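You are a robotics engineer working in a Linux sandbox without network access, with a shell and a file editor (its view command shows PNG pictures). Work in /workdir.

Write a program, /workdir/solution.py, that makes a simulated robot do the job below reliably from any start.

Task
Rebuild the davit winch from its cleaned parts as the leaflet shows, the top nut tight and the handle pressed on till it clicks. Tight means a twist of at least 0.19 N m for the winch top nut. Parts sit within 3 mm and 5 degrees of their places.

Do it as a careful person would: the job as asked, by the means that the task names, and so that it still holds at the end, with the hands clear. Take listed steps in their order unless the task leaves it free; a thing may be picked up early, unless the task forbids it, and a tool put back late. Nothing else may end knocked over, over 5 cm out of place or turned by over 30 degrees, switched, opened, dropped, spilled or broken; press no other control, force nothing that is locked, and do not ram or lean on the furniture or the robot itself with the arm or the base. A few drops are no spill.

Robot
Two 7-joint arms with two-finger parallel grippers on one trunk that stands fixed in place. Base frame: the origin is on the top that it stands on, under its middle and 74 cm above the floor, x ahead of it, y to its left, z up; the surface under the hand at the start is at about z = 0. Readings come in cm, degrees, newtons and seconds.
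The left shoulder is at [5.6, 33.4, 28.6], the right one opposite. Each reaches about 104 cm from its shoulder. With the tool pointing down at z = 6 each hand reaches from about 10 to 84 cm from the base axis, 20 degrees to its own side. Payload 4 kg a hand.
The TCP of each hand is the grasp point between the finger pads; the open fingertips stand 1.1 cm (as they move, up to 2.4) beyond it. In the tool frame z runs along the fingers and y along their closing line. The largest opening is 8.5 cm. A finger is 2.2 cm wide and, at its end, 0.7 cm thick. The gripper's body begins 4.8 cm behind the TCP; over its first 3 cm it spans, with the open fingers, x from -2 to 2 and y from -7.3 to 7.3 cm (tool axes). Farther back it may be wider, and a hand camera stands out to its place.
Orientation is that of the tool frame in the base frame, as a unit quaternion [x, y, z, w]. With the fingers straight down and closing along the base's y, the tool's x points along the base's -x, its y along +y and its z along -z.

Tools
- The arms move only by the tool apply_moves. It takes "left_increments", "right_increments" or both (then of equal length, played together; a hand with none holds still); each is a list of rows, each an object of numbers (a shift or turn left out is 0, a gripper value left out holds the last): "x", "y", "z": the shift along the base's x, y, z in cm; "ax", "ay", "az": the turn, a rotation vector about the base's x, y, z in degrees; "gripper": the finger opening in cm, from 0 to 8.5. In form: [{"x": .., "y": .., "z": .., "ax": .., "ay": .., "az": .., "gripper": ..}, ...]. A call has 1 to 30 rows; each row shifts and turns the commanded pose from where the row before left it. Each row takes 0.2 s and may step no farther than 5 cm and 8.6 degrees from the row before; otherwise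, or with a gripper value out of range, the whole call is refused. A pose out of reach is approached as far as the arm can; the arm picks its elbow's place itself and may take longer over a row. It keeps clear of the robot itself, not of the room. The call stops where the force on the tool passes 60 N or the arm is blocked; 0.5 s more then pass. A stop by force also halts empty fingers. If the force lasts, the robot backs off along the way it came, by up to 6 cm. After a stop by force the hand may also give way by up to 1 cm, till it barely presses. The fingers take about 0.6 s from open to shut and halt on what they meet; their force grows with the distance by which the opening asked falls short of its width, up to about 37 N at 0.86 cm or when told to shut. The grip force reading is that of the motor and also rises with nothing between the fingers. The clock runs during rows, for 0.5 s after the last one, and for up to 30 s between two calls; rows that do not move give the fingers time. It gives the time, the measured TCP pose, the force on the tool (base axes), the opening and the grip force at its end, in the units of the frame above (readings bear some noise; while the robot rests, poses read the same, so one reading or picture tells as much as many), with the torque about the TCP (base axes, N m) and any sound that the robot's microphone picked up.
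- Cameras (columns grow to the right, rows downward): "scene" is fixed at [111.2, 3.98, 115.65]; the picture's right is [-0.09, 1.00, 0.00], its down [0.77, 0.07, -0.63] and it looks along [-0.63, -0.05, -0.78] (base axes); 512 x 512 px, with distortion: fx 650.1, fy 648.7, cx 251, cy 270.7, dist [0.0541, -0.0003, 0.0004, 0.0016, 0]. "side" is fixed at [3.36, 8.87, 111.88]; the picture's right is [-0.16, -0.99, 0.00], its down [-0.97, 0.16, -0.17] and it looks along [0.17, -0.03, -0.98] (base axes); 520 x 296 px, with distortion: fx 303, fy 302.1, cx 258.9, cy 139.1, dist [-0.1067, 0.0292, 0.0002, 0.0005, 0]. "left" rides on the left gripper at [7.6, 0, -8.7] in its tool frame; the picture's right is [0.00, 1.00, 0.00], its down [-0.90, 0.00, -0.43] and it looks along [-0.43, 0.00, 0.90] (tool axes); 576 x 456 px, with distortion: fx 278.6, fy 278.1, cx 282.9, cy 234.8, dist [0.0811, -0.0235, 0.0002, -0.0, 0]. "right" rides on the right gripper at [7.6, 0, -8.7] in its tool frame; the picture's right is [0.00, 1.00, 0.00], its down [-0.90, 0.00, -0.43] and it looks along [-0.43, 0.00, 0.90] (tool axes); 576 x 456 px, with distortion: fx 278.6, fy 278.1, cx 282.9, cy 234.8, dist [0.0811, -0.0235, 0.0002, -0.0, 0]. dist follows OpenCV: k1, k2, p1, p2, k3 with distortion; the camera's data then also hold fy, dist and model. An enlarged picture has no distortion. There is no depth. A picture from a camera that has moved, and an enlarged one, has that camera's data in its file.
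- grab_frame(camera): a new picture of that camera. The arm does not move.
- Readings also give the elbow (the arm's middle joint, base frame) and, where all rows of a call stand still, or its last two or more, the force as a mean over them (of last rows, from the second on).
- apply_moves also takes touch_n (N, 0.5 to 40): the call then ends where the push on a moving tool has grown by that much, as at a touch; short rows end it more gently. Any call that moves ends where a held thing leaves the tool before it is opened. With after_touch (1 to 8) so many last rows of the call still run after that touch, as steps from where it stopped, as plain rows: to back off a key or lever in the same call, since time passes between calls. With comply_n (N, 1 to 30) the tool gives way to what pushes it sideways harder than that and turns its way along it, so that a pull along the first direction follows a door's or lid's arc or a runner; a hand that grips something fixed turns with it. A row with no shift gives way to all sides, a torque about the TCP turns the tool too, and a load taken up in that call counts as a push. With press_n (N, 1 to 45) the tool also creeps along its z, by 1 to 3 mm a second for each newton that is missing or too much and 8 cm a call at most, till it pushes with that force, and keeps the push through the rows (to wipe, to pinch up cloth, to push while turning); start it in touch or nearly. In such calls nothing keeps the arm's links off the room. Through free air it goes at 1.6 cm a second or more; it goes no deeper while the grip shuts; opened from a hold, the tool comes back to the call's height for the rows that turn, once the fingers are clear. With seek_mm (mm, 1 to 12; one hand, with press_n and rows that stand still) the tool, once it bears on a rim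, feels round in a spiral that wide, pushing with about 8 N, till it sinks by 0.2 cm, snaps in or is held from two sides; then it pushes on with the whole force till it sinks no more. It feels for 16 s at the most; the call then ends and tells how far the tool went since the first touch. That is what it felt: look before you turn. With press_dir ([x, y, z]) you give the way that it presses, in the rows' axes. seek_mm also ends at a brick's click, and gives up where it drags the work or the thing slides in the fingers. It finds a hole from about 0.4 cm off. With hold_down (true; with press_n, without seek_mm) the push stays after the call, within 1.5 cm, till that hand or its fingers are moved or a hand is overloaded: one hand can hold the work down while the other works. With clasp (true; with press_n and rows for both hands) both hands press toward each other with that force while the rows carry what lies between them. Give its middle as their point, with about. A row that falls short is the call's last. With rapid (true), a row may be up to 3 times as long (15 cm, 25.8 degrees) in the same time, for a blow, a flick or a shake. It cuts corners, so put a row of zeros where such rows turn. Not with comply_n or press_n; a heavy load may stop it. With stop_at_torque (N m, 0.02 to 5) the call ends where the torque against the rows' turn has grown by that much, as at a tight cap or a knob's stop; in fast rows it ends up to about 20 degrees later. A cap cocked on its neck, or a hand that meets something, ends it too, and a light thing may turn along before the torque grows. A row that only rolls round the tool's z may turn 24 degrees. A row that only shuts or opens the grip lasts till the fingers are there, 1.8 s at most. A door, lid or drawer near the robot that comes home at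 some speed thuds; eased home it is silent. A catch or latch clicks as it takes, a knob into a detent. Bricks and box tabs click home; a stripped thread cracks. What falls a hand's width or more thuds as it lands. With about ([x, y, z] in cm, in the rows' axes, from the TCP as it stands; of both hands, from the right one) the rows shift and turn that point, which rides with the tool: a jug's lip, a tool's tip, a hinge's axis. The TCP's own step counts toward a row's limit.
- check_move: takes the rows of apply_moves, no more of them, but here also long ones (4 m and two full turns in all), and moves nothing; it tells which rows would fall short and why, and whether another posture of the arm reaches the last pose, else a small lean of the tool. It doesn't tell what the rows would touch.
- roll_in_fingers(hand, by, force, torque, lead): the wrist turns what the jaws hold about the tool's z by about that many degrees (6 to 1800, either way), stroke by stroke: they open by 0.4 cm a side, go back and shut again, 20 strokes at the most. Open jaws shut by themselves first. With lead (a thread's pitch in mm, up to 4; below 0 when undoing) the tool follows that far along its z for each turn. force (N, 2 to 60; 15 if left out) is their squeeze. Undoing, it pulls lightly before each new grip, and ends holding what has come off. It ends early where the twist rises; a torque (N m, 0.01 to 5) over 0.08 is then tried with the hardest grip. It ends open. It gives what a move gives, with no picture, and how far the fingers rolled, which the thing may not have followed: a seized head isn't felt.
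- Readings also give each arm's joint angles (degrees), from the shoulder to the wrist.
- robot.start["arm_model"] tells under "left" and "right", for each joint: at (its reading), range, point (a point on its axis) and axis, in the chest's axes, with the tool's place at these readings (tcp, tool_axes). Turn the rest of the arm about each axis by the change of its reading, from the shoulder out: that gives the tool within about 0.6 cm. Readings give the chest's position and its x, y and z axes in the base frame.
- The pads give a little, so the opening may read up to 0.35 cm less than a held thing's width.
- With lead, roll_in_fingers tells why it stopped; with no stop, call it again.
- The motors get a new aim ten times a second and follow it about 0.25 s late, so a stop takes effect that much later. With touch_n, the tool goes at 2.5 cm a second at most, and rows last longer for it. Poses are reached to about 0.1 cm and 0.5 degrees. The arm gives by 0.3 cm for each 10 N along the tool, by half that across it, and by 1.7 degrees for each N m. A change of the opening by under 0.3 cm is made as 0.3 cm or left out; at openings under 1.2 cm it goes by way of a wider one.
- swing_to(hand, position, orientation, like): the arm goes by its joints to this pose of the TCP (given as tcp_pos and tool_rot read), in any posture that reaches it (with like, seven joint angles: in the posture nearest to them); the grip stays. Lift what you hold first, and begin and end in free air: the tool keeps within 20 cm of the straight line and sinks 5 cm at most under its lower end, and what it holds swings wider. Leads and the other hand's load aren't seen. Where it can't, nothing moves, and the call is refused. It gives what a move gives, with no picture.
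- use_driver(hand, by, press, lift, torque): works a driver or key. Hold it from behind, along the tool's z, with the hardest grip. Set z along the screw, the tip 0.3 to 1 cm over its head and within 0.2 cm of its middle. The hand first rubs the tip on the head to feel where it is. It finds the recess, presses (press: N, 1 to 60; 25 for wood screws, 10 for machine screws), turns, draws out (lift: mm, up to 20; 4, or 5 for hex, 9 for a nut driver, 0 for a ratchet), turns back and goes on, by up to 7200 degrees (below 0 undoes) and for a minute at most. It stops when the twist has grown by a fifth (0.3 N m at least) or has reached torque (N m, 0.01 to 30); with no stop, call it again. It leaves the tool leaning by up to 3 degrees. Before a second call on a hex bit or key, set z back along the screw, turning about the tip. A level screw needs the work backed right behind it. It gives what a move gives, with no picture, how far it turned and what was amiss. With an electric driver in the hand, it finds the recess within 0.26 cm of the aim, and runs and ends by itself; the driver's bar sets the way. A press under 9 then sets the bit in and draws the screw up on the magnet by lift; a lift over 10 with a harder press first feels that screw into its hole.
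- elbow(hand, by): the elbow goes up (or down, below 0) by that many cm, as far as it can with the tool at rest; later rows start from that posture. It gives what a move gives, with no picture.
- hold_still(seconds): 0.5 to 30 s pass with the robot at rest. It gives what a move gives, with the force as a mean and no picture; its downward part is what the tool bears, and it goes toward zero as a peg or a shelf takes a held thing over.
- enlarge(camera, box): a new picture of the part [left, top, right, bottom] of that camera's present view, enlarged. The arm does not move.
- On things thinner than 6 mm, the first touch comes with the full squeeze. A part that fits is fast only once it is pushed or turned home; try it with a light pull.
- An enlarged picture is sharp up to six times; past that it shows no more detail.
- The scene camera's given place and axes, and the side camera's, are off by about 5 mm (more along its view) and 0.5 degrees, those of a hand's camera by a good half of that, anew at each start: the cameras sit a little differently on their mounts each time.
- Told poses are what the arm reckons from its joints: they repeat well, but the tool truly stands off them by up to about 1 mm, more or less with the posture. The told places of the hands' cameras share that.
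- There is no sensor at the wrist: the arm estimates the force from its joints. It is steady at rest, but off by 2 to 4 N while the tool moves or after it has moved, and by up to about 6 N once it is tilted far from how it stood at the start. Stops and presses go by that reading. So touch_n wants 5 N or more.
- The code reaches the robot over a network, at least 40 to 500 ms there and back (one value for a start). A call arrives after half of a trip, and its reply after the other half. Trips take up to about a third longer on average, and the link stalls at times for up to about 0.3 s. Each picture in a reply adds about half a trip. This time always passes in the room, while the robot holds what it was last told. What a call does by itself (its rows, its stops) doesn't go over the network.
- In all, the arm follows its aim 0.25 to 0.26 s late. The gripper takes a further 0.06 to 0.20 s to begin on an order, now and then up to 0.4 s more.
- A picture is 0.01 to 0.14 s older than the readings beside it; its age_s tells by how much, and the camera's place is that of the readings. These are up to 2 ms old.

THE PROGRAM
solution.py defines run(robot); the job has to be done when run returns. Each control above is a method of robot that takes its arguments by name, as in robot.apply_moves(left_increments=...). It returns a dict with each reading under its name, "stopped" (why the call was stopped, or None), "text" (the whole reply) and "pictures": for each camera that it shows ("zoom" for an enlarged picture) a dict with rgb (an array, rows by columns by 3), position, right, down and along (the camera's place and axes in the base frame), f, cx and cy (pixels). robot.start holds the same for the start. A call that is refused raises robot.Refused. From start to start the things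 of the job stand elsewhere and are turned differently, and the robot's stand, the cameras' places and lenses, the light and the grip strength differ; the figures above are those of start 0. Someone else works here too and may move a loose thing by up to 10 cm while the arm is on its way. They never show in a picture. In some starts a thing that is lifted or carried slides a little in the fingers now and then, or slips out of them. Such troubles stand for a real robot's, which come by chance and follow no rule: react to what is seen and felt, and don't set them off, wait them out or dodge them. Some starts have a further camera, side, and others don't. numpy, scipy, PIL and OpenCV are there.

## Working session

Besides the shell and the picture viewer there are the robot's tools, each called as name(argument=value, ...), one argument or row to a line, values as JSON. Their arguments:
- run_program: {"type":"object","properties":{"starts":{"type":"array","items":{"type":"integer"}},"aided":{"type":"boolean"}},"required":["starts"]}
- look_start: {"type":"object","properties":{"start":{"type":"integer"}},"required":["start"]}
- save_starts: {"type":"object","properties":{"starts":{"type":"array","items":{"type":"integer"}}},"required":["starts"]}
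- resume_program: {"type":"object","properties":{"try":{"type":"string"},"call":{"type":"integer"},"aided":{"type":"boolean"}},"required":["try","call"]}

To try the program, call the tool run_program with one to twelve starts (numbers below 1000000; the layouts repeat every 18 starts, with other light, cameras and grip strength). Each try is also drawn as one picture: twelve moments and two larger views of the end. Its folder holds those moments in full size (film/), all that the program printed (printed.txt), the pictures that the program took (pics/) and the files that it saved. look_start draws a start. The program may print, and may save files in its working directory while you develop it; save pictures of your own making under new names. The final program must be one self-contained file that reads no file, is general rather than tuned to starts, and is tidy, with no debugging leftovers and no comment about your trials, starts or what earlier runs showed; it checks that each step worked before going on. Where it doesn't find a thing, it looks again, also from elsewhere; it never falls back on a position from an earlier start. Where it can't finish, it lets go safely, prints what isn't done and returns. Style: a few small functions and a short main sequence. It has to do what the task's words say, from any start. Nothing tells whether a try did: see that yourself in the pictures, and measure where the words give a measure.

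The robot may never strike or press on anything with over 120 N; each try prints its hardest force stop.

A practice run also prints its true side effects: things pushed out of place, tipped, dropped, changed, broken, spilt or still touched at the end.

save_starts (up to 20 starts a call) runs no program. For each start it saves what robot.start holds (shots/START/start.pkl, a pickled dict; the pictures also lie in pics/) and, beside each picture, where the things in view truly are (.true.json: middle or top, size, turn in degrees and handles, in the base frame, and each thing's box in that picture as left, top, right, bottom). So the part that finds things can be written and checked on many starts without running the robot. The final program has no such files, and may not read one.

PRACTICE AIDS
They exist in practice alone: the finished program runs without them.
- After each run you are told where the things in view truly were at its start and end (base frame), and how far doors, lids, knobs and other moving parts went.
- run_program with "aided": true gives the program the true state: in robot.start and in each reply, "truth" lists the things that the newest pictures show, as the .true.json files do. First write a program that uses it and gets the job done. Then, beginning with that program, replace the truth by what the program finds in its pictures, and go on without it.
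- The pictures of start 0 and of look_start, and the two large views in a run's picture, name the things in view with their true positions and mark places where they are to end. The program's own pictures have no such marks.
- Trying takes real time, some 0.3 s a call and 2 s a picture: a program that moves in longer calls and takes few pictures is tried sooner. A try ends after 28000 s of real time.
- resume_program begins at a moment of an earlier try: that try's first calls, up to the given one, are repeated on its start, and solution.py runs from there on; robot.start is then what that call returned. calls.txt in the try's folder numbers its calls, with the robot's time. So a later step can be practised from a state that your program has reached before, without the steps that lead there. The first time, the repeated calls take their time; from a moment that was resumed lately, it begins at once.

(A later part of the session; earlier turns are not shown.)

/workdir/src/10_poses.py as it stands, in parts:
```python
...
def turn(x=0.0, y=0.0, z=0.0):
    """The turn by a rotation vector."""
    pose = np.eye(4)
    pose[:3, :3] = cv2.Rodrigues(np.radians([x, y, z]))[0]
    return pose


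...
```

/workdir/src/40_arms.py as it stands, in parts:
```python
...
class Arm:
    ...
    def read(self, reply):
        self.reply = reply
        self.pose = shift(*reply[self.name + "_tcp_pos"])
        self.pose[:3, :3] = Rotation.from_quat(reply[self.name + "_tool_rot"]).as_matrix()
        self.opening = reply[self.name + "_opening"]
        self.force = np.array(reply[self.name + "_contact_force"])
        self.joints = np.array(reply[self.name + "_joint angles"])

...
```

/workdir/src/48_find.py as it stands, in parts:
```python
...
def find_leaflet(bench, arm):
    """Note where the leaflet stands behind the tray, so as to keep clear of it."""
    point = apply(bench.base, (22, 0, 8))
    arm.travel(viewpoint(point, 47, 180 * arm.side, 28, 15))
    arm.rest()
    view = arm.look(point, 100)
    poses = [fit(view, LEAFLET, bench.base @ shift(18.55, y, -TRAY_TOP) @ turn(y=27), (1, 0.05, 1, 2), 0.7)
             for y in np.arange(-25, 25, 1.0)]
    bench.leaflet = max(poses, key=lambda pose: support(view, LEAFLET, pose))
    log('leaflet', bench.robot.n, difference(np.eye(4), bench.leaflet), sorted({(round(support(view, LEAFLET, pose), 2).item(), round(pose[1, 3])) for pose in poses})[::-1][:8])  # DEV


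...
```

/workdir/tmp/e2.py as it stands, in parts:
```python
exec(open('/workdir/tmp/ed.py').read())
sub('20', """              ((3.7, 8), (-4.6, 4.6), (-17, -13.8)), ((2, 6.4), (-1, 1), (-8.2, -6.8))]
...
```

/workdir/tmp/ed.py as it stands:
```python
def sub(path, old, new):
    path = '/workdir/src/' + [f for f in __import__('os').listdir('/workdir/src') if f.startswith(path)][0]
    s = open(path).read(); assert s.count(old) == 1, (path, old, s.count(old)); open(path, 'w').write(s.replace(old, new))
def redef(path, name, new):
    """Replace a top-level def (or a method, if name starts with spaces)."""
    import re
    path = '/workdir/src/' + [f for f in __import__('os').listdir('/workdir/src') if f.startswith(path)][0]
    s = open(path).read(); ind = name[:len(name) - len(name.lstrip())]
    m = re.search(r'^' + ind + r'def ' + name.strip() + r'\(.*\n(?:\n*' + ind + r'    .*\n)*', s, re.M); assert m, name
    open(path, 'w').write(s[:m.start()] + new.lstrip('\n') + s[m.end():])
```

```bash
cd /workdir && cat src/50_plan.py src/60_handling.py
```

```text
# ---------------------------------------------------------------- planning

PLAY, STEEPEST, HOVER = 0.75, 63, shift(z=6)


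@dataclass
class Hold:
    """A way to hold a part: one of its equal poses, the tool's pose, the width between the pads, and a cost."""
    pose: np.ndarray
    tool: np.ndarray
    width: float
    cost: float


@dataclass
class Plan:
    """Which arm is to bring a part to which pose, and whether that is its seat. With an infinite cost, there is no way."""
    cost: float = np.inf
    arm: Arm = None
    part: Part = None
    hold: Hold = None
    goal: np.ndarray = None
    direct: bool = False

    @property
    def grasp(self):
        return inv(self.hold.pose) @ self.hold.tool


def pads_at(point, width, tilt):
    """The tilted tool that has the lowest point of its pads at this point when they hold that width."""
    return shift(*point) @ pointing(0, tilt) @ shift(1.1 * np.sign(tilt), 0, -finger_reach(width))


def firm_holds(kind, pose):
    """The ways to hold a standing part for fitting it."""
    x, y, z = kind.grip
    yaws = kind.yaws or np.arange(0, 360, kind.period if 0 < kind.period < 30 else 15)
    return [Hold(pose, pose @ shift(x, y) @ turn(z=yaw) @ pads_at((back, 0, z + up), kind.width, tilt), kind.width, tilt / 120 + back + 9 * up)
            for yaw, tilt, back, up in product(yaws, kind.tilts, (0, 0.3), {0, max(0, 0.08 - z)})]


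def righting_holds(kind, pose, floor):
    """The ways to hold a lying part so that it can be stood up. The handle is held by its knob."""
    point, width = ((15, 0, 3.5), 2.52) if kind is HANDLE else (np.subtract(kind.grip, (0, 0, 0.15)), kind.width)
    depth = min(0.4, apply(pose, (*point[:2], kind.shape.middle[2]))[2] - floor - 0.53)
    poses = [pose] if kind is HANDLE else [pose, pose @ shift(z=kind.shape.size[2]) @ turn(x=180)]
    return [Hold(pose, pose @ shift(*point - depth * pose[2, :3]) @ turn(z=np.angle(pose[2, :2] @ (1, 1j), deg=True))
                 @ pads_at((0, 0, 0), width, 80), width, 0) for pose in poses]


def bites(tips, offsets, points):
    """How far the pads reach over the face or line that these points span, for each offset of the fingertips along x."""
    local = apply(inv(tips), np.vstack(np.linspace(points.mean(0), points, 3)) - offsets[:, None, None] * (1, 0, 0))
    return np.minimum(1.1 - abs(local[..., 0]), -local[..., 2]).max(1)


def rough_holds(kind, pose, floor):
    """The ways to pinch a part just as it lies, good enough to carry it. One on its side is best taken square."""
    core = apply(pose, np.vstack(kind.core[0]) if kind.core else kind.shape.corners)
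    widths, holds = np.array([np.ptp(core[:, :2] @ polar(1, yaw + 90)) for yaw in range(180)]), []
    for yaw in widths.argmin() + np.arange(0, 360, 15):
        width, points = widths[yaw % 180], apply(turn(z=-yaw), core)
        middle = (points.min(0) + points.max(0)) / 2
        sides = [points[side * (points - middle)[:, 1] > width / 2 - 0.05] for side in (1, -1)]
        skew = max(0, max(side[:, 0].min() for side in sides) - min(side[:, 0].max() for side in sides)) / width
        cornered = lean_of(pose) > 45 and width > widths[np.arange(yaw - 20, yaw + 21) % 180].min() + 0.12
        for tilt, depth in product((0, 12, -12, 26, -26, 38, -42, 52), (0.45, 0.1) if skew < 0.5 else ()):
            height = max(middle[2] - depth, floor + min(0.2, kind.shape.size[2] / 5)) + 1.1 * abs(np.sin(np.radians(tilt)))
            tips, offsets = shift(*middle[:2], height) @ pointing(0, tilt), np.arange(-3, 3, 0.05)
            bite = np.minimum(*(bites(tips, offsets, side) for side in sides))
            good = np.flatnonzero(bite > 0.2)
            for index in np.unique(np.percentile(good, (0, 25, 50, 75, 100)).astype(int)) if len(good) else []:
                tool = turn(z=yaw) @ shift(offsets[index]) @ tips @ shift(z=-finger_reach(width))
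                holds.append(Hold(pose, tool, width, 5 * skew + 6 * cornered + abs(tilt) / 60 + 3 * tightness(bite[index], 1.1)))
    return holds


def placing(kind, target, grasp):
    """The tool's pose that sets a part on the target; one that is held from its side comes down on an edge."""
    tool = target @ grasp
    if 180 - lean_of(tool) < STEEPEST:
        return tool
    tool = shift(*tool[:3, 3]) @ pointing(yaw_of(tool), STEEPEST)
    return shift(z=target[2, 3] - apply(tool @ inv(grasp), kind.shape.corners)[:, 2].min()) @ tool


class Planner:
    """Works out how one part can be moved among all the other things, but for those that are taken to be gone."""

    def __init__(self, bench, part, gone=()):
        self.bench, self.part, self.kind = bench, part, part.kind
        self.cloud, self.efforts = bench.cloud(part, *gone), {}
        step = next((step for step in STEPS[STEPS.index(bench.step):] if step.kind is part.kind), bench.step)
        self.goal = bench.base @ shift(z=step.short) @ step.seat

    def crowding(self, tool, grasp, width):
        """How near the hand comes to things while its fingers close on that width; infinite if it hits them."""
        spans = np.sort([*finger_boxes(width), *finger_boxes(width + PLAY), *HAND_BOXES], axis=2)
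        fingers = np.arange(len(spans)) < len(spans) - len(HAND_BOXES)
        corners = apply(tool, [corner for span in spans for corner in product(*span)])
        heights = (corners[:, 2] - self.bench.floor(corners)).reshape(-1, 8).min(1)
        own = apply(inv(grasp), self.kind.shape.cloud)
        near = np.vstack([apply(inv(tool), self.cloud), own[abs(own[:, 1]) > width / 2 + 0.3]])
        near = near[((near > spans[..., 0].min(0) - 2) & (near < spans[..., 1].max(0) + 2)).all(1), None]
        outside = np.maximum(spans[..., 0] - near, near - spans[..., 1]).clip(0)
        gaps = np.minimum(np.sqrt((outside ** 2).sum(2).min(0, initial=99)), heights + 0.1)
        tight, close = gaps[fingers].min(), gaps[~fingers].min()
        if tight < 0.1 or close < 0.4:
            return np.inf
        return 4 * tightness(tight, 0.6) + 3 * tightness(close, 2)

    def effort(self, arm, tool, hold):
        key = arm, *tool.round(2).ravel()
        if key not in self.efforts:
            strain = arm.posture(tool, at_height(tool, max(arm.carry, tool[2, 3] + 8)))[0]
            failures = sum(other is arm and norm(difference(tool, failed) * (5, 5, 5, 1, 1, 1)) < 20 for other, failed in self.bench.failures)
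            strain += (0, 3, 6, np.inf)[min(failures, 3)]
            self.efforts[key] = strain + (strain < np.inf and self.crowding(tool, inv(hold.pose) @ hold.tool, hold.width))
        return self.efforts[key]

    def easiest(self, holds, targets):
        """The easiest plan with one of these holds that ends on one of the targets, each given with a further cost."""
        picks = [(self.effort(arm, hold.tool, hold) + hold.cost + 0.5 * (arm is not self.bench.arm)
                  + min(1, norm(difference(arm.pose, HOVER @ hold.tool)) / 30), arm, hold)
                 for arm, hold in product(self.bench.arms, holds if targets else [])]
        best = Plan()
        for (cost, arm, hold), (target, further) in product(sorted(picks, key=itemgetter(0)), targets):
            if cost + further < best.cost:
                grasp = inv(hold.pose) @ hold.tool
                place = placing(self.kind, target, grasp)
                total = cost + further + self.effort(arm, place, hold) + abs(wrap(yaw_of(place) - yaw_of(hold.tool))) / 360
                if total < best.cost:
                    best = Plan(total, arm, self.part, hold, place @ inv(grasp))
        return best

    def to_seat(self, pose=None):
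        """A plan that takes the part straight to its seat, from where it is or from that pose."""
        pose = self.part.pose if pose is None else pose
        seats = [(self.goal @ turn(z=yaw), 0) for yaw in np.arange(0, 360, self.kind.period or 15)]
        return replace(self.easiest(firm_holds(self.kind, pose) if lean_of(pose) < 45 else [], seats), direct=True)

    def to_free_place(self, holds, rest):
        """A plan that leaves the part resting in this way on a free place, from which it can be fitted once it stands."""
        shape, others, plan = self.kind.shape, cKDTree(self.cloud[:, :2]), Plan()
        spots = [self.bench.base @ shift(x, y) for x in range(-10, 13, 2) for y in range(-32, 33, 2)]
        spots.sort(key=lambda spot: 0.04 * abs(norm(spot[:3, 3] - self.part.middle) - 8)
                   - min(6 + shape.size[0] / 2, others.query(spot[:2, 3])[0]))
        standing, detour = (rest, 1) if lean_of(rest) < 45 else (np.eye(4), 12)
        for spot in spots[:60:10]:
            places = [spot @ turn(z=yaw) for yaw in range(0, 360, 30)]
            onward = [detour + self.to_seat(place @ standing).cost for place in places[:12 if self.kind.yaws else 1]]
            plan = self.easiest(holds, [(place @ rest, cost) for place, cost in zip(places, onward * 12)
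                                        if others.query(apply(place @ rest, shape.cloud)[:, :2])[0].min() > 1.2])
            if plan.arm:
                break
        return plan

    def upright(self):
        """A plan that stands a lying part up."""
        kind, pose = self.kind, self.part.pose
        if lean_of(pose) < 45:
            return Plan()
        return self.to_free_place(righting_holds(kind, pose, self.bench.floor(self.part.middle)), shift(*-kind.shape.middle[:2]))

    def aside(self):
        """A plan that carries the part to a free place just as it lies."""
        kind, pose, middle = self.kind, self.part.pose, self.part.middle
        rest = shift(*-middle[:2], -apply(pose, kind.shape.corners)[:, 2].min()) @ pose
        return self.to_free_place(rough_holds(kind, pose, self.bench.floor(middle)), rest)


def best_plan(bench, parts, gone=()):
    """The best plan for one of these parts: straight to its seat, or else by way of a free place."""
    best, planners = Plan(), [Planner(bench, part, gone) for part in parts]
    for way, enough in (Planner.to_seat, 8), (Planner.upright, 14), (Planner.aside, np.inf):
        for planner in planners:
            plan = way(planner)
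            plan.cost += 5 * (not planner.part.sure)
            best = min(best, plan, key=lambda plan: plan.cost)
        if best.cost < enough:
            break
    return best


def choose(bench):
    """The best plan for the next part, or else one that takes another part out of its way."""
    kind = bench.step.kind
    parts, seat = bench.loose(kind), apply(bench.base @ bench.step.seat, (0, 0, 0))
    wanted, plan, gone = cKDTree([seat] + [part.middle for part in parts]), best_plan(bench, parts), []
    others = sorted((part for part in bench.parts if not part.seated and part.kind is not kind),
                    key=lambda part: wanted.query(part.middle)[0] - part.kind.shape.size[2])[:5]
    while others and not plan.arm:
        gone.append(others.pop(0))
        if best_plan(bench, parts, gone).arm:
            plan = Planner(bench, gone.pop()).aside()
    if not plan.arm:
        bench.parts = [part for part in bench.parts if part.sure and part not in parts]
        raise Trouble(f"no {kind.name} is within reach")
    return plan


# ---------------------------------------------------------------- handling

THREAD_PITCH, NUT_TWIST = 2.0, 0.26  # mm, N m


def approach(bench):
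    """Go above a part and look at it again, until the plan for it holds."""
    plan = choose(bench)
    for _ in range(5):
        log_plan(bench, plan)  # DEV
        arm, part, tool = bench.use(plan.arm), plan.part, plan.hold.tool
        arm.travel(HOVER @ tool, tool)
        arm.grip(plan.hold.width + PLAY)
        look_again(bench, arm, part)
        plan = choose(bench)
        change = difference(tool, plan.hold.tool)
        if plan.arm is arm and plan.part is part and norm(change[:3]) < 1.2 and norm(change[3:]) < 20:
            return plan
    raise Trouble(f"no steady way to the {part.kind.name} was found")


def pick_up(plan):
    """Take the part from just below the hand and lift it."""
    arm, hold, name = plan.arm, plan.hold, plan.part.kind.name
    above = shift(*2.2 * (hold.pose[:3, 2] if lean_of(hold.pose) < 45 else np.array([0, 0, 1]))) @ hold.tool
    if abs(arm.opening - hold.width - PLAY) > 0.3:
        arm.grip(hold.width + PLAY)
    if arm.move(above, step=1, touch_n=14):
        arm.settle(above)
        arm.move(hold.tool, step=0.6, touch_n=9)
    if norm(difference(arm.pose, hold.tool)[:3]) > 0.3:
        raise Trouble(f"the fingers met something at the {name}")
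    arm.load = Load(plan.part, inv(arm.pose) @ hold.pose, hold.width, arm.pose)
    arm.grip(0)
    log('  gripped', arm.opening, hold.width)  # DEV
    if not -0.5 < arm.opening - hold.width < 0.2:
        raise Trouble(f"the {name} sits askew in the fingers")
    arm.move(above, step=1, touch_n=25)
    if arm.reply["stopped"]:
        raise Trouble(f"the {name} is stuck")
    arm.rise()


def let_go(arm):
    """Open the fingers a little and lift them off the part."""
    load, arm.load = arm.load, None
    load.part.pose = arm.pose @ load.pose
    arm.grip(load.width + PLAY)
    arm.move(shift(z=2.5) @ arm.pose, step=1)


def set_down(arm, tool):
    """Set the held part down with the tool in that pose."""
    part = arm.load.part
    arm.travel(shift(z=3) @ tool, tool)
    for _ in range(3):
        if arm.pose[2, 3] > tool[2, 3] + 0.5:
            arm.move(shift(z=-0.2) @ tool, step=0.5, touch_n=7)
    let_go(arm)
    if lean_of(part.pose) < 45:
        part.pose = shift(*part.pose[:2, 3], apply(part.pose, part.kind.shape.corners)[:, 2].min()) @ turn(z=yaw_of(part.pose))


def held_sighting(view, arm):
    """The held part in the picture. If it is not where it was gripped, it may have slid or swung between the pads."""
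    kind, pads, found = arm.load.part.kind, shift(z=finger_reach(arm.load.width) - 0.5), []
    for drop, ahead, swing in product((0, 0.4, 0.8), (0, 0.3, -0.3), (0, 10, -10)):
        pose = shift(z=-drop) @ arm.pose @ shift(ahead) @ pads @ turn(y=swing) @ inv(pads) @ arm.load.pose
        found.append(sighting(view, kind, pose, (0.3, 0.15, 3, 5), 0.2, 0.9 if found else 1.0))
        if found[0].support > SURE:
            break
    return surest(found)


def measure_held(bench, arm):
    """Measure how the part sits in the hand. Returns how far the pedestal seems shifted from here."""
    load, part = arm.load, arm.load.part
    shape = part.kind.shape
    arm.rest()
    part.pose = arm.pose @ load.pose
    view = arm.look(apply(part.pose, (0, 0, shape.size[2] * 0.8)), 2 * shape.size[1] + 7)
    dump(bench, 'held', index=bench.parts.index(part), pose=load.pose)  # DEV
    seen = held_sighting(view, arm)
    log_held(bench, view, part, seen)  # DEV
    if seen.support < 0.3:
        raise Trouble(f"the {part.kind.name} is not seen in the fingers")
    part.pose, load.pose = seen.pose, inv(arm.pose) @ seen.pose
    view.screens += [(other.kind.shape, other.pose) for other in bench.parts if other.seated or other is part]
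    base = fit(view, PEDESTAL.shape, bench.base, (0.1, 0.02, 0.02, 0.3))
    log('  base', difference(bench.base, base), support(view, PEDESTAL.shape, base))  # DEV
    return base @ inv(bench.base)


def line_up(bench, arm, goal):
    """Bring the held part just over its pin or shaft. Returns the tool's pose for the goal."""
    top = TRAY_TOP + bench.step.top
    arm.travel(at_height(goal, top + 1.2) @ inv(arm.load.pose), goal @ inv(arm.load.pose))
    tool = measure_held(bench, arm) @ goal @ inv(arm.load.pose)
    arm.settle(shift(z=top + 0.5 - goal[2, 3]) @ tool)
    return tool


def lower(bench, arm, goal):
    """Lower the held part over its pin or shaft, until it rests at the goal."""
    arm.clicked = False
    for _ in range(4):
        tool = line_up(bench, arm, goal)
        arm.move(shift(z=-0.25) @ tool, step=0.5, touch_n=14)
        log('  lowered', difference(tool, arm.pose), arm.force)  # DEV
        if arm.pose[2, 3] - tool[2, 3] < 0.4:
            return
    raise Trouble(f"the {arm.load.part.kind.name} does not go on")


def screw_down(arm):
    """Turn the nut down its thread until it is tight."""
    for _ in range(6):
        arm.read(arm.robot.roll_in_fingers(hand=arm.name, by=1440, lead=THREAD_PITCH, torque=NUT_TWIST))
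        log('  rolled', arm.robot.n, arm.pose[:3, 3], arm.reply['fingers rolled'], arm.reply['stopped'], arm.reply.get('heard', ''))  # DEV
        if "torque" in (arm.reply["stopped"] or ""):
            return
    raise Trouble("the top nut does not get tight")


def press_home(arm, hub):
    """Press on the handle's hub with shut fingers, harder each time, until it clicks."""
    tool = shift(*apply(hub, (0, 0, 1.7 + finger_reach(0)))) @ pointing(yaw_of(arm.pose), 0)
    arm.grip(0)
    arm.settle(shift(z=1.5) @ tool)
    for limit in {"touch_n": 25}, {"touch_n": 40}, {}:
        if not arm.clicked:
            arm.move(shift(z=-4) @ tool, step=0.2, **limit)
            log('  pressed', arm.robot.n, limit, arm.pose[:3, 3] - tool[:3, 3], arm.clicked)  # DEV
    arm.move(shift(z=4) @ tool)
    if not arm.clicked:
        raise Trouble("the handle does not click")


def check_seat(bench, arm, part, seat):
    """Look whether the part sits on its seat."""
    part.pose = seat
    arm.rest()
    look_again(bench, arm, part)
    miss, period = difference(seat, part.pose), part.kind.period
    twist = abs((miss[5] + period / 2) % period - period / 2) if period > 30 else 0
    log('RESULT', bench.robot.n, part.kind.name, miss, versus(bench, part, part.kind))  # DEV
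    if norm(miss[:2]) > 0.3 or miss[2] > 0.3 or lean_of(part.pose) > 5 or twist > 4:
        raise Trouble(f"the {part.kind.name} does not sit right")
    part.pose = seat


def mount(bench, plan):
    """Fit the held part. One that slips out on the way may still have come down on its seat."""
    arm, part, seat = plan.arm, plan.part, shift(z=-bench.step.short) @ plan.goal
    try:
        lower(bench, arm, plan.goal)
        if part.kind is NUT:
            screw_down(arm)
        let_go(arm)
        arm.move(shift(z=4) @ arm.pose)
    except Lost as lost:
        log('LOST', lost, 'call', bench.robot.n, arm.pose[:3, 3])  # DEV
        let_go(arm)
        arm.travel(HOVER @ plan.goal @ plan.grasp)
    check_seat(bench, arm, part, seat)
    if part.kind is HANDLE:
        press_home(arm, seat)
    part.seated = True


def recover(bench):
    """Free the working hand after a mishap: what it still holds goes back to where it was taken."""
    arm = bench.arm
    bench.failures.append((arm, arm.aim))
    if arm.load and norm(difference(arm.pose, arm.load.origin)[:3]) > 0.5 and arm.opening > 0.5:
        with suppress(Trouble):
            set_down(arm, arm.load.origin)
    if arm.load:
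        bench.parts.remove(arm.load.part)
        let_go(arm)
    arm.rise()


def do_step(bench, step):
    """Bring a part to its seat, by way of a free place if need be. Big parts are kept track of, as they may be in the way."""
    bench.step, bench.failures = step, []
    for arm in bench.arms:
        arm.carry = CARRY_OVER_HANDLE if step.kind is HANDLE else CARRY
    for _ in range(16):
        try:
            wanted = set(BIG_KINDS) - {part.kind for part in bench.parts} | {step.kind}
            if any(map(bench.lacks, wanted)):
                survey(bench, wanted, bench.arm.pose[:3, 3])
            plan = approach(bench)
            pick_up(plan)
            if plan.direct:
                return mount(bench, plan)
            set_down(plan.arm, plan.goal @ plan.grasp)
        except Trouble as trouble:
            log('TROUBLE', trouble, 'call', bench.robot.n)  # DEV
            dump(bench, 'trouble')  # DEV
            recover(bench)
    raise Trouble(f"the {step.kind.name} could not be fitted")


def run(robot):
    robot = Rec(robot)  # DEV
    bench, undone = Bench(robot), list(STEPS)
    try:
        get_bearings(bench)
        survey(bench, SMALL_KINDS + BIG_KINDS, apply(bench.base, (0, 40, 0)))
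        log_survey(bench)  # DEV
        while undone:
            do_step(bench, undone[0])
            undone.pop(0)
        print("The winch is rebuilt: the top nut is tight and the handle has clicked.")
    except Trouble as trouble:
        print(f"Stopped: {trouble}. Not fitted: {', '.join(step.kind.name for step in undone)}.")
    for arm in bench.arms:
        with suppress(Trouble):
            arm.park()
```

```bash
cd /workdir && cat dev/st.py && cat tmp/w5.py && cat dev/rec.py && cat dev/truth.py && cat dev/sum.py
```

```text
# offline: rebuild bench and view for each dumped state
exec(open('/workdir/dev/off.py').read()); exec(open('/workdir/dev/truth.py').read())
def log(*a): print(*map(fmt, a))
def dump(*a, **k): pass
def pickles(path):
    import os
    for k in range(99):
        name = path + (str(k) if k else '')
        if k and not os.path.exists(name): return
        with open(name, 'rb') as f:
            while True:
                try: yield pickle.load(f)
                except EOFError: break
def states(folder, what=None, only=None):
    """Yields (state, bench, view): view is the last enlarged picture (identify) or the next one (held, seated)."""
    calls = list(pickles(f'/workdir/runs/{folder}/rec.pkl'))
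    start = calls[0][2]
    for p in start['pictures'].values(): p['rgb'] = cv2.imdecode(p['rgb'], 1)
    for s in pickles(f'/workdir/runs/{folder}/state.pkl'):
        if what and s['what'] != what or only and s['n'] not in only: continue
        robot = types.SimpleNamespace(start=start, n=s['n']); bench = Bench(robot); bench.base = s['base']
        bench.parts = [Part(ALL[n], p, q, d) for n, p, q, d in s['parts']]
        bench.leaflet = s['leaflet'][0]
        n = s['n']; bench.step = STEPS[s.get('step', min(14, sum(p.seated for p in bench.parts)))]
        if s['what'] == 'held' and 'step' not in s: n = next(i for i in range(n + 1, len(calls)) if calls[i][0] == 'enlarge')
        else: n = next(i for i in range(n, 0, -1) if calls[i][0] == 'enlarge')
        last = next(c[2] for c in calls[n::-1] if 'left_tcp_pos' in c[2])
        for a, m in zip(bench.arms, s['mounts']): a.read(last); a.mount = m
        bench.arm = bench.arms[s['arm'] == 'right']; robot.last = o = calls[n][2]; robot.n = n
        pic = dict(o['pictures']['zoom']); pic['rgb'] = cv2.imdecode(pic['rgb'], 1)
        view = View(bench.arms[calls[n][1]['camera'] == 'right'], pic, s['point'] if 'point' in s else bench.parts[s['index']].middle if 'index' in s else (30, 0, 1)); view.rgb = pic['rgb']
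        yield s, bench, view
# identify again, drawing the result (left raw, right overlay): run:call ...
exec(open('/workdir/dev/st.py').read())
ims=[]
for a in sys.argv[1:]:
    f,*only=a.split(':')
    for s,b,v in states(f,'identify',[int(x) for x in only]):
        p=identify(b,v,[ALL[k] for k in s['kinds']],b.parts[s['known']] if s['known'] is not None else None)
        c=v.project(p.middle if p else v.point); h=int(2.6/v.pixel(v.point)); k=330/(2*h)
        for items in [], [(p.kind.shape,p.pose)] if p else []:
            im=draw(v,items,k); x,y=(c*k).astype(int); im=np.pad(im,((165,165),(165,165),(0,0)))[y:y+330,x:x+330].copy()
            cv2.putText(im,f"{f[4:]} {s['n']}",(3,14),0,.5,(255,255,0),1); ims.append(im)
sheet(ims,4)

# ---- development recorder
import pickle as _pk, time as _tm
class Rec:
    def __init__(s, robot):
        s._r, s.start, s.Refused, s.log = robot, robot.start, robot.Refused, []
        s.n = -1; s._f = open('rec.pkl', 'wb'); s._k = 0; s._put('start', {}, robot.start)
    def _put(s, name, kw, out):
        o = dict(out); s.last = out; s.n += 1
        if 'pictures' in o:
            o['pictures'] = {k: dict(v, rgb=cv2.imencode('.png', v['rgb'])[1]) for k, v in o['pictures'].items()}
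        _pk.dump((name, kw, o), s._f); s._f.flush()
        if s._f.tell() > 2e7: s._k += 1; s._f = open(f'rec.pkl{s._k}', 'wb')
    def __getattr__(s, name):
        def call(**kw):
            try: out = getattr(s._r, name)(**kw)
            except s.Refused as e:
                s._put(name, kw, {'refused': str(e)}); raise
            s._put(name, kw, out); return out
        return call

# ---- development: logging against the true state
np.set_printoptions(precision=2, suppress=True, linewidth=200)
KINDS = {'large winch gear': LARGE_GEAR, 'small winch gear': SMALL_GEAR, 'gear carrier': CARRIER, 'winch pawl': PAWL, 'roller bearing': BEARING,
         'bearing spacer': SPACER, 'winch drum': DRUM, 'winch top plate': PLATE, 'winch top nut': NUT, 'winch handle': HANDLE, 'winch pedestal': PEDESTAL}
def part_of(t):
    k = KINDS[t['name']]
    yaw = 0 if not k.period else t['yaw'] + (90 if k in (CARRIER, PEDESTAL) else 0)
    return Part(k, shift(*t['centre']) @ turn(z=yaw) @ shift(*-k.shape.middle))
def fmt(x):
    if isinstance(x, (float, np.floating)): return f'{x:.2f}'
    if isinstance(x, tuple): return '(' + ' '.join(map(fmt, x)) + ')'
    return str(x)
def log(*a):
    with open('log.txt', 'a') as f: print(*map(fmt, a), file=f)
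def truth_near(bench, point, kind=None):
    ts = [t for t in bench.robot.last.get('truth', []) if t['name'] in KINDS and (kind is None or KINDS[t['name']] is kind)]
    return min(ts, key=lambda t: norm(np.subtract(t['centre'], point))) if ts else None
def versus(bench, part, kind=None):
    t = truth_near(bench, part.middle, kind)
    return t and f"true {KINDS[t['name']].name} off {part.middle - t['centre']} tilt {t['tilt']} yaw {t['yaw']}"
def log_found(bench, view, point, flat, leaning, part):
    if part is None: return log('  found nothing', point)
    log('  found' if part.support > LIKELY else '  reject', bench.robot.n, part.kind.name, part.support, part.middle, 'lean', round(lean_of(part.pose)), 'yaw', round(yaw_of(part.pose)), versus(bench, part),
        '|', *[f'{p.kind.name[:7]}{"L" if lean_of(p.pose) > 45 else ""}:{p.support:.2f}' for p in flat], 'ev', max(e for e, p in leaning))
def log_held(bench, view, part, seen, what='  held'):
    log(what, bench.robot.n, part.kind.name, seen.support, difference(part.pose, seen.pose), versus(bench, seen, part.kind))
def log_plan(bench, way):
    place = way.goal @ way.grasp
    log('PLAN', 'direct' if way.direct else 'aside', way.part.kind.name, way.arm.name, way.cost, way.part.middle, 'tilt', round(180 - lean_of(way.hold.tool)), 'w', way.hold.width, 'yaw', round(yaw_of(way.hold.tool)), round(yaw_of(place)), place[:3, 3], 'call', bench.robot.n, 't', way.arm.reply['t'])
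def log_survey(bench):
    log('SURVEY', len(bench.parts), 'lacks', [k.name for k in SMALL_KINDS + BIG_KINDS if bench.lacks(k)], 'call', bench.robot.n)
ALL = {k.name: k for k in KINDS.values()}
def dump(bench, what, **more):
    """Saves the bench's state, for working on it offline."""
    state = dict(what=what, n=bench.robot.n, base=bench.base, parts=[(p.kind.name, p.pose, p.support, p.seated) for p in bench.parts],
                 leaflet=[bench.leaflet], mounts=[a.mount for a in bench.arms],
                 arm=bench.arm and bench.arm.name, step=STEPS.index(bench.step), poses=[a.pose for a in bench.arms], **more)
    with open('state.pkl', 'ab') as f: _pk.dump(state, f)
# short summary of runs: python3 dev/sum.py 014
import sys, glob, re
for d in sorted(glob.glob(f'/workdir/runs/{sys.argv[1]}*')):
    if not glob.glob(d + '/log.txt'): continue
    L = open(d + '/log.txt').read().splitlines()
    print('==', d.split('/')[-1], open(d + '/printed.txt').read().strip()[-230:])
    out, last = [], ''
    for l in L:
        l = re.sub(r' +', ' ', l).strip()
        if l.startswith(('TROUBLE', 'LOST', 'SURVEY', 'SWING', 'SHORT')): out.append(l[:110] if not l.startswith(('SWING', 'SHORT')) else l[:5])
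        elif l.startswith('PLAN aside'):
            k = 'aside ' + re.match(r'PLAN aside (.*?) (left|right)', l)[1]
            if k != last: out.append(k)
            last = k
        elif l.startswith('gripped'): last = ''
        elif l.startswith('RESULT'):
            m = re.match(r'RESULT (\d+) (.*?) \[(.*?)\]', l); v = [float(x) for x in m[3].split()]
            out.append(f'+{m[2].split()[0][:4]}' + (f'{v}' if max(map(abs, v[:3])) > .22 or max(map(abs, v[3:5])) > 2.5 else ''))
        elif l.startswith('pressed'): out.append('press' + l[-5:])
    print('  ', ' | '.join(out))
```

```bash
cd /workdir && cp -r src src_run029 && cat > tmp/e1.py <<'EOF'
exec(open('/workdir/tmp/ed.py').read())
sub('48', "@ turn(y=27), (1, 0.05, 1, 2), 0.7)", "@ turn(y=29.5), (1, 0.05, 1, 2), 0.7)")
sub('60', "    if not -0.5 < arm.opening - hold.width < 0.2:\n", "    if not 0.9 < arm.opening < hold.width + 0.2:\n")
EOF
python3 tmp/e1.py; grep -n "gripped" runs/02[238]*/log.txt | awk '{d=$3-$4; if (d<-0.35 || d>0.1) print}' | head -30; grep -n "askew" runs/0[12]*/log.txt | head -20
```

```text
runs/028_start64/log.txt:322:  gripped 1.08 2.00
runs/028_start64/log.txt:323:TROUBLE the pawl sits askew in the fingers call 371
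```

```bash
cd /workdir && grep -v '^    play' runs/028_start64/log.txt | sed -n '/PLAN.*pawl/,$p' | cut -c1-220 | head -120
```

```text
PLAN direct pawl left 4.59 [33.72 21.15  1.9 ] tilt 38 w 2.45 yaw -109 60 [37.6   9.74  7.87] call 289 t 539.40
  found 294 pawl 0.83 [33.69 21.16  1.9 ] lean 0 yaw -19 None | pawl:0.83 pawl:0.83 pawl:0.44 ev 6.49
  gripped 2.44 2.45
  held 308 pawl 0.68 [-0.01 -0.02  0.15 -0.11  0.17 -0.38] None
  base [ 0.01 -0.01 -0.   -0.    0.   -0.02] 0.42
  lowered [ 0.04  0.02  0.14  0.06 -0.3   0.12] [-1.6  2.1 12.3]
  found 315 pawl 0.84 [37.39  9.23  5.78] lean 0 yaw 151 None | pawl:0.84 pawl:0.84 pawlL:0.55 ev 6.55
RESULT 315 pawl [ 0.07  0.02  0.   -0.   -0.    0.56] None
PLAN aside pawl right 8.16 [16.76 18.97  0.7 ] tilt 0 w 2.38 yaw 169 -131 [27.34 22.05  4.17] call 315 t 437.10
  found 322 pawl 0.83 [16.92 18.89  0.7 ] lean 0 yaw -124 None | pawl:0.83 pawl:0.83 pawl:0.44 ev 6.40
  gripped 2.36 2.39
PLAN direct pawl right 2.84 [27.51 22.33  1.9 ] tilt 38 w 2.45 yaw -154 -180 [31.7   6.44  7.87] call 334 t 676.70
  found 338 pawl 0.85 [27.59 22.33  1.9 ] lean 0 yaw -66 None | pawl:0.85 pawl:0.85 pawlL:0.47 ev 6.67
  gripped 2.44 2.45
  held 350 pawl 0.59 [ 0.05 -0.05 -0.03  0.08 -0.07  1.58] None
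  base [ 0.19 -0.04 -0.02 -0.   -0.01 -0.08] 0.51
  lowered [ 0.05 -0.01 -0.01  0.2   0.16 -0.03] [ 2.4 -1.1  6.8]
  found 357 pawl 0.86 [32.49  6.38  5.79] lean 0 yaw -91 None | pawl:0.86 pawl:0.86 pawl:0.48 ev 7.42
RESULT 357 pawl [ 0.21 -0.09  0.01 -0.04 -0.16 -0.94] None
PLAN aside pawl left 9.80 [19.61 39.19  1.9 ] tilt 26 w 1.17 yaw -158 142 [28.63 35.66  4.44] call 357 t 619.30
  found 363 pawl 0.71 [19.55 39.15  2.12] lean 13 yaw -148 None | pawl:0.44 pawl:0.24 pawlL:0.20 ev 4.15
PLAN aside pawl left 12.75 [19.55 39.15  2.12] tilt 26 w 1.99 yaw 174 144 [27.99 36.07  4.66] call 363 t 742.20
  found 367 pawl 0.78 [19.52 39.16  2.13] lean 13 yaw -149 None | pawl:0.78 pawlL:0.29 pawl:0.16 ev 6.02
  gripped 1.08 2.00
TROUBLE the pawl sits askew in the fingers call 371
  found 379 pawl 0.72 [19.68 39.13  2.19] lean 16 yaw 176 None | pawl:0.62 pawl:0.39 pawlL:0.40 large g:0.06 spacer:0.07 top nut:0.10 bearing:0.10 small g:0.10 ev 5.48
PLAN aside pawl left 19.58 [53.83 44.87  0.9 ] tilt 3 w 2.45 yaw -180 -56 [44.59 24.94  3.39] call 379 t 817.60
  reject 383 pawl 0.21 [52.07 46.65  0.69] lean 90 yaw -92 None | pawlL:0.17 pawlL:0.14 pawlL:0.10 pawl:0.08 ev 0.02
TROUBLE the pawl is not where it should be call 383
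PLAN aside pawl left 24.96 [17.11 42.45  0.69] tilt 26 w 2.46 yaw -179 -149 [27.27 34.22  4.16] call 384 t 853.90
  reject 388 pawl 0.13 [17.48 42.48  0.78] lean 107 yaw 90 None | pawlL:0.12 pawlL:0.13 pawl:0.12 ev -0.23
TROUBLE the pawl is not where it should be call 388
PLAN aside top nut right 4.56 [ 54.92 -27.32   0.6 ] tilt 0 w 3.51 yaw -164 -164 [ 36.22 -23.45   3.98] call 389 t 737.70
  found 395 top nut 0.63 [ 54.97 -27.39   0.59] lean 0 yaw 1 None | top nut:0.63 top nut:0.63 top nutL:0.19 ev 11.48
  gripped 3.28 3.50
PLAN aside pawl right 23.12 [ 53.16 -30.83   0.7 ] tilt 0 w 2.44 yaw 180 120 [44.34 21.06  4.17] call 406 t 975.10
  reject 410 pawl 0.33 [ 53.5  -32.86   0.5 ] lean 92 yaw -80 None | pawlL:0.36 pawlL:0.34 pawl:0.29 ev 1.06
TROUBLE the pawl is not where it should be call 410
TROUBLE no pawl is within reach call 411
  reject 416 spacer 0.23 [ 51.61 -35.35   1.82] lean 103 yaw 94 None | spacerL:0.20 spacerL:0.20 pawlL:0.17 large g:0.09 spacer:0.10 top nut:0.10 bearing:0.08 small g:0.09 pawl:0.14 ev 0.42
  reject 417 spacer 0.17 [ 31.28 -35.38   1.68] lean 90 yaw 87 None | pawlL:0.16 spacerL:0.17 pawlL:0.13 large g:0.08 top nut:0.06 spacer:0.08 bearing:0.08 small g:0.06 pawl:0.12 ev -0.33
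  reject 418 pawl 0.16 [ 37.61 -35.99   0.87] lean 98 yaw -18 None | pawlL:0.16 pawlL:0.15 pawl:0.15 large g:0.08 spacer:0.09 top nut:0.08 bearing:0.07 small g:0.07 ev -0.36
  found 423 pawl 0.44 [ 17.9  -30.11   0.69] lean 107 yaw -67 None | pawlL:0.27 pawl:0.14 pawlL:0.13 large g:0.08 spacer:0.08 top nut:0.10 bearing:0.08 small g:0.08 ev 2.19
  found 438 pawl 0.42 [53.85 45.11  0.91] lean 103 yaw 155 None | pawlL:0.10 pawlL:0.18 bearingL:0.11 large g:0.04 spacer:0.05 top nut:0.05 bearing:0.06 small g:0.06 pawl:0.08 ev 2.09
  reject 439 pawl 0.33 [44.55 38.09  2.02] lean 89 yaw -180 None | pawlL:0.32 spacerL:0.26 bearingL:0.25 large g:0.10 top nut:0.12 spacer:0.13 small g:0.09 bearing:0.17 pawl:0.18 ev 1.07
  reject 440 pawl 0.20 [37.55 49.13  0.48] lean 90 yaw 1 None | pawlL:0.20 pawlL:0.15 spacerL:0.14 large g:0.05 spacer:0.05 top nut:0.06 bearing:0.05 small g:0.06 pawl:0.11 ev 0.03
  found 445 pawl 0.71 [19.69 39.14  2.19] lean 16 yaw 176 None | pawl:0.62 pawl:0.38 pawlL:0.42 large g:0.07 top nut:0.09 spacer:0.09 bearing:0.10 small g:0.09 ev 5.38
PLAN aside pawl left 25.31 [ 17.9  -30.11   0.69] tilt 26 w 2.43 yaw 180 -180 [27.09 22.39  4.48] call 445 t 1075.70
  reject 449 pawl 0.10 [ 18.51 -29.74   0.84] lean 108 yaw 62 None | pawlL:0.08 pawlL:0.08 pawl:0.10 ev -0.24
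TROUBLE the pawl is not where it should be call 449
TROUBLE no pawl is within reach call 450
  reject 457 pawl 0.35 [ 17.95 -30.1    0.73] lean 107 yaw -79 None | pawlL:0.22 pawlL:0.11 spacerL:0.11 large g:0.07 spacer:0.07 top nut:0.08 bearing:0.08 small g:0.08 pawl:0.10 ev 1.35
  reject 462 pawl 0.20 [ 51.85 -34.93   0.83] lean 93 yaw 173 None | pawlL:0.19 pawlL:0.16 spacerL:0.18 spacer:0.08 large g:0.09 top nut:0.09 bearing:0.08 small g:0.10 pawl:0.13 ev 0.03
  reject 463 pawl 0.13 [ 30.04 -35.85   0.48] lean 90 yaw 170 None | pawlL:0.13 pawlL:0.16 spacerL:0.14 large g:0.07 spacer:0.09 bearing:0.08 top nut:0.09 small g:0.06 pawl:0.10 ev -0.38
  reject 464 bearing 0.21 [ 36.86 -35.31   2.12] lean 110 yaw -81 None | pawlL:0.19 pawlL:0.16 bearingL:0.16 large g:0.07 spacer:0.08 top nut:0.09 bearing:0.08 small g:0.09 pawl:0.09 ev 0.20
  found 479 pawl 0.74 [19.66 39.15  2.12] lean 15 yaw 176 None | pawl:0.63 pawl:0.39 pawlL:0.43 large g:0.06 spacer:0.10 top nut:0.08 bearing:0.11 small g:0.09 ev 5.77
PLAN aside pawl left 10.65 [19.66 39.15  2.12] tilt 38 w 1.17 yaw -13 -13 [29.06 36.13  4.31] call 479 t 1163.50
  found 484 pawl 0.77 [19.87 39.17  1.9 ] lean 0 yaw 176 None | pawl:0.77 pawl:0.70 pawl:0.48 ev 6.05
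  gripped 1.20 1.22
PLAN direct pawl left 5.26 [27.61 36.36  1.89] tilt 38 w 2.45 yaw 56 -60 [37.5   2.98  7.87] call 498 t 1197.40
  found 503 pawl 0.84 [27.45 36.49  1.88] lean 0 yaw 144 None | pawl:0.84 pawl:0.83 pawl:0.40 ev 6.59
  gripped 2.44 2.45
  held 516 pawl 0.67 [ 0.05  0.02  0.14 -0.3  -0.41  1.17] None
  base [-0.01  0.04  0.   -0.01 -0.   -0.05] 0.43
  lowered [-0.02 -0.01  0.06 -0.27  0.11  0.31] [0.6 2.1 7.2]
  found 526 pawl 0.83 [37.17  3.45  5.78] lean 0 yaw 30 None | pawl:0.83 pawl:0.83 pawl:0.39 ev 6.48
RESULT 526 pawl [-0.03 -0.03  0.    0.   -0.01 -0.75] None
PLAN direct bearing left 1.69 [41.   36.28  2.5 ] tilt 45 w 3.52 yaw 73 60 [36.02  7.11  9.65] call 526 t 1243.70
  found 531 bearing 0.81 [40.99 36.3   2.49] lean 0 yaw -2 None | bearing:0.81 bearing:0.81 bearingL:0.22 ev 14.00
  gripped 3.48 3.52
  held 544 bearing 0.61 [ 0.01 -0.03  0.02 -0.26  0.17  0.96] None
  base [-0.01 -0.02  0.02 -0.02  0.    0.02] 0.61
  lowered [ 0.06 -0.03  0.   -0.06 -0.1  -0.04] [-1.8  1.9  6.6]
  found 551 bearing 0.85 [35.63  6.38  7.78] lean 0 yaw 164 None | bearing:0.85 bearingL:0.19 bearingL:0.20 ev 6.89
RESULT 551 bearing [  0.02  -0.01   0.02   0.    -0.04 179.35] None
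PLAN direct spacer left 2.91 [38.6  40.38  2.  ] tilt 45 w 3.37 yaw 75 45 [36.2   6.99 11.76] call 551 t 1285.50
  found 555 spacer 0.86 [38.59 40.37  2.  ] lean 0 yaw 0 None | spacer:0.86 spacer:0.86 spacerL:0.27 ev 20.12
  gripped 3.24 3.37
  held 567 spacer 0.70 [-0.03 -0.01 -0.01 -0.6   0.61  0.06] None
  base [-0.02 -0.02  0.01 -0.02  0.01  0.03] 0.64
  lowered [ 0.02 -0.02  0.02 -0.29  0.03 -0.22] [ 0.3  2.1 10.4]
  found 577 spacer 0.90 [35.64  6.39  9.9 ] lean 0 yaw 150 None | spacer:0.90 spacerL:0.18 spacerL:0.28 ev 12.19
RESULT 577 spacer [   0.03   -0.      0.04    0.01   -0.   -179.64] None
PLAN direct bearing left 1.20 [46.9  39.09  2.5 ] tilt 0 w 3.52 yaw -153 -150 [35.6   6.39 13.74] call 577 t 1319.90
  found 582 bearing 0.71 [46.93 39.07  2.48] lean 0 yaw 177 None | bearing:0.71 bearing:0.70 bearingL:0.39 ev 11.00
  gripped 3.52 3.52
  held 592 bearing 0.71 [ 0.    0.01 -0.01  0.07 -0.02 -0.47] None
  base [ 0.02  0.02  0.02 -0.    0.   -0.  ] 0.73
  lowered [ 0.01  0.01  0.   -0.17 -0.15 -0.23] [0.6 2.2 5.1]
  found 600 bearing 0.74 [35.6   6.4  11.97] lean 0 yaw -179 None | bearing:0.73 bearing:0.74 bearingL:0.22 ev 8.44
RESULT 600 bearing [-0.    0.01  0.01 -0.01  0.03  0.57] None
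PLAN direct drum left 0.77 [ 43.06 -12.71   6.36] tilt 0 w 5.80 yaw -148 -150 [35.6   6.39 13.89] call 600 t 1352.70
  found 604 drum 0.62 [ 43.11 -12.64   6.43] lean 0 yaw -176 None | drum:0.62 drum:0.62 ev 23.64
  gripped 5.68 5.80
  held 617 drum 0.68 [ 0.07 -0.08  0.07  0.08  0.02  1.93] None
  base [ 0.03  0.05  0.01  0.   -0.    0.01] 0.68
  lowered [ 0.   -0.07  0.02 -0.13 -0.31  0.19] [0.  1.5 2.2]
  found 627 drum 0.61 [35.61  6.32  8.41] lean 0 yaw -179 None | drum:0.61 drum:0.61 ev 22.61
RESULT 627 drum [ 0.02 -0.09  0.01 -0.31 -0.11  0.51] None
PLAN direct top plate right 1.78 [ 45.54 -25.71   2.26] tilt 0 w 5.20 yaw -90 -90 [35.6   6.39 16.12] call 627 t 1159.30
  found 633 top plate 0.69 [ 45.6  -25.79   2.23] lean 0 yaw 0 None | top pla:0.69 top pla:0.69 ev 15.36
  gripped 5.20 5.20
  held 645 top plate 0.55 [-0.03 -0.01 -0.06 -0.4   0.7  -0.06] None
  base [ 0.05 -0.05  0.   -0.01  0.   -0.02] 0.60
  lowered [-0.01  0.01 -0.27  0.18 -0.17 -0.03] [ 1.3 -0.6  0.3]
  found 655 top plate 0.68 [35.64  6.35 13.88] lean 0 yaw 0 None | top pla:0.68 top pla:0.68 top pla:0.08 ev 12.16
RESULT 655 top plate [ 0.03 -0.04  0.    0.07 -0.03 -0.03] None
PLAN direct top nut right 1.72 [ 35.78 -23.58   1.8 ] tilt 0 w 3.46 yaw 121 120 [35.6   6.39 17.97] call 655 t 1425.60
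  found 659 top nut 0.58 [ 35.83 -23.41   1.8 ] lean 0 yaw 1 None | top nut:0.58 top nut:0.58 top nutL:0.19 ev 10.18
  gripped 3.40 3.46
  held 672 top nut 0.56 [-0.02 -0.01 -0.1   0.04 -0.27 -0.13] None
  base [ 0.06  0.02  0.01  0.   -0.    0.04] 0.32
  lowered [ 0.02 -0.06 -0.03  0.18  0.22 -0.19] [1.6 1.1 3.2]
  rolled 675 [35.68  6.4  17.64] 820.00 None 
  rolled 676 [35.72  6.38 17.48] 710.00 None 
  rolled 677 [35.92  6.44 17.93] 540.00 the grip shut on nothing 
  rolled 678 [35.91  6.43 17.93] 2.00 the twist at the wrist rose to the torque asked for 
  found 683 top nut 0.67 [35.67  6.31 14.73] lean 0 yaw 178 None | top nut:0.67 top nutL:0.14 top nut:0.11 ev 12.43
RESULT 683 top nut [  0.07  -0.07   0.05   0.03   0.02 178.1 ] None
PLAN direct handle left 2.03 [ 25.46 -16.14   4.87] tilt 0 w 1.72 yaw -90 -90 [35.61 -0.11 18.34] call 683 t 1391.60
```

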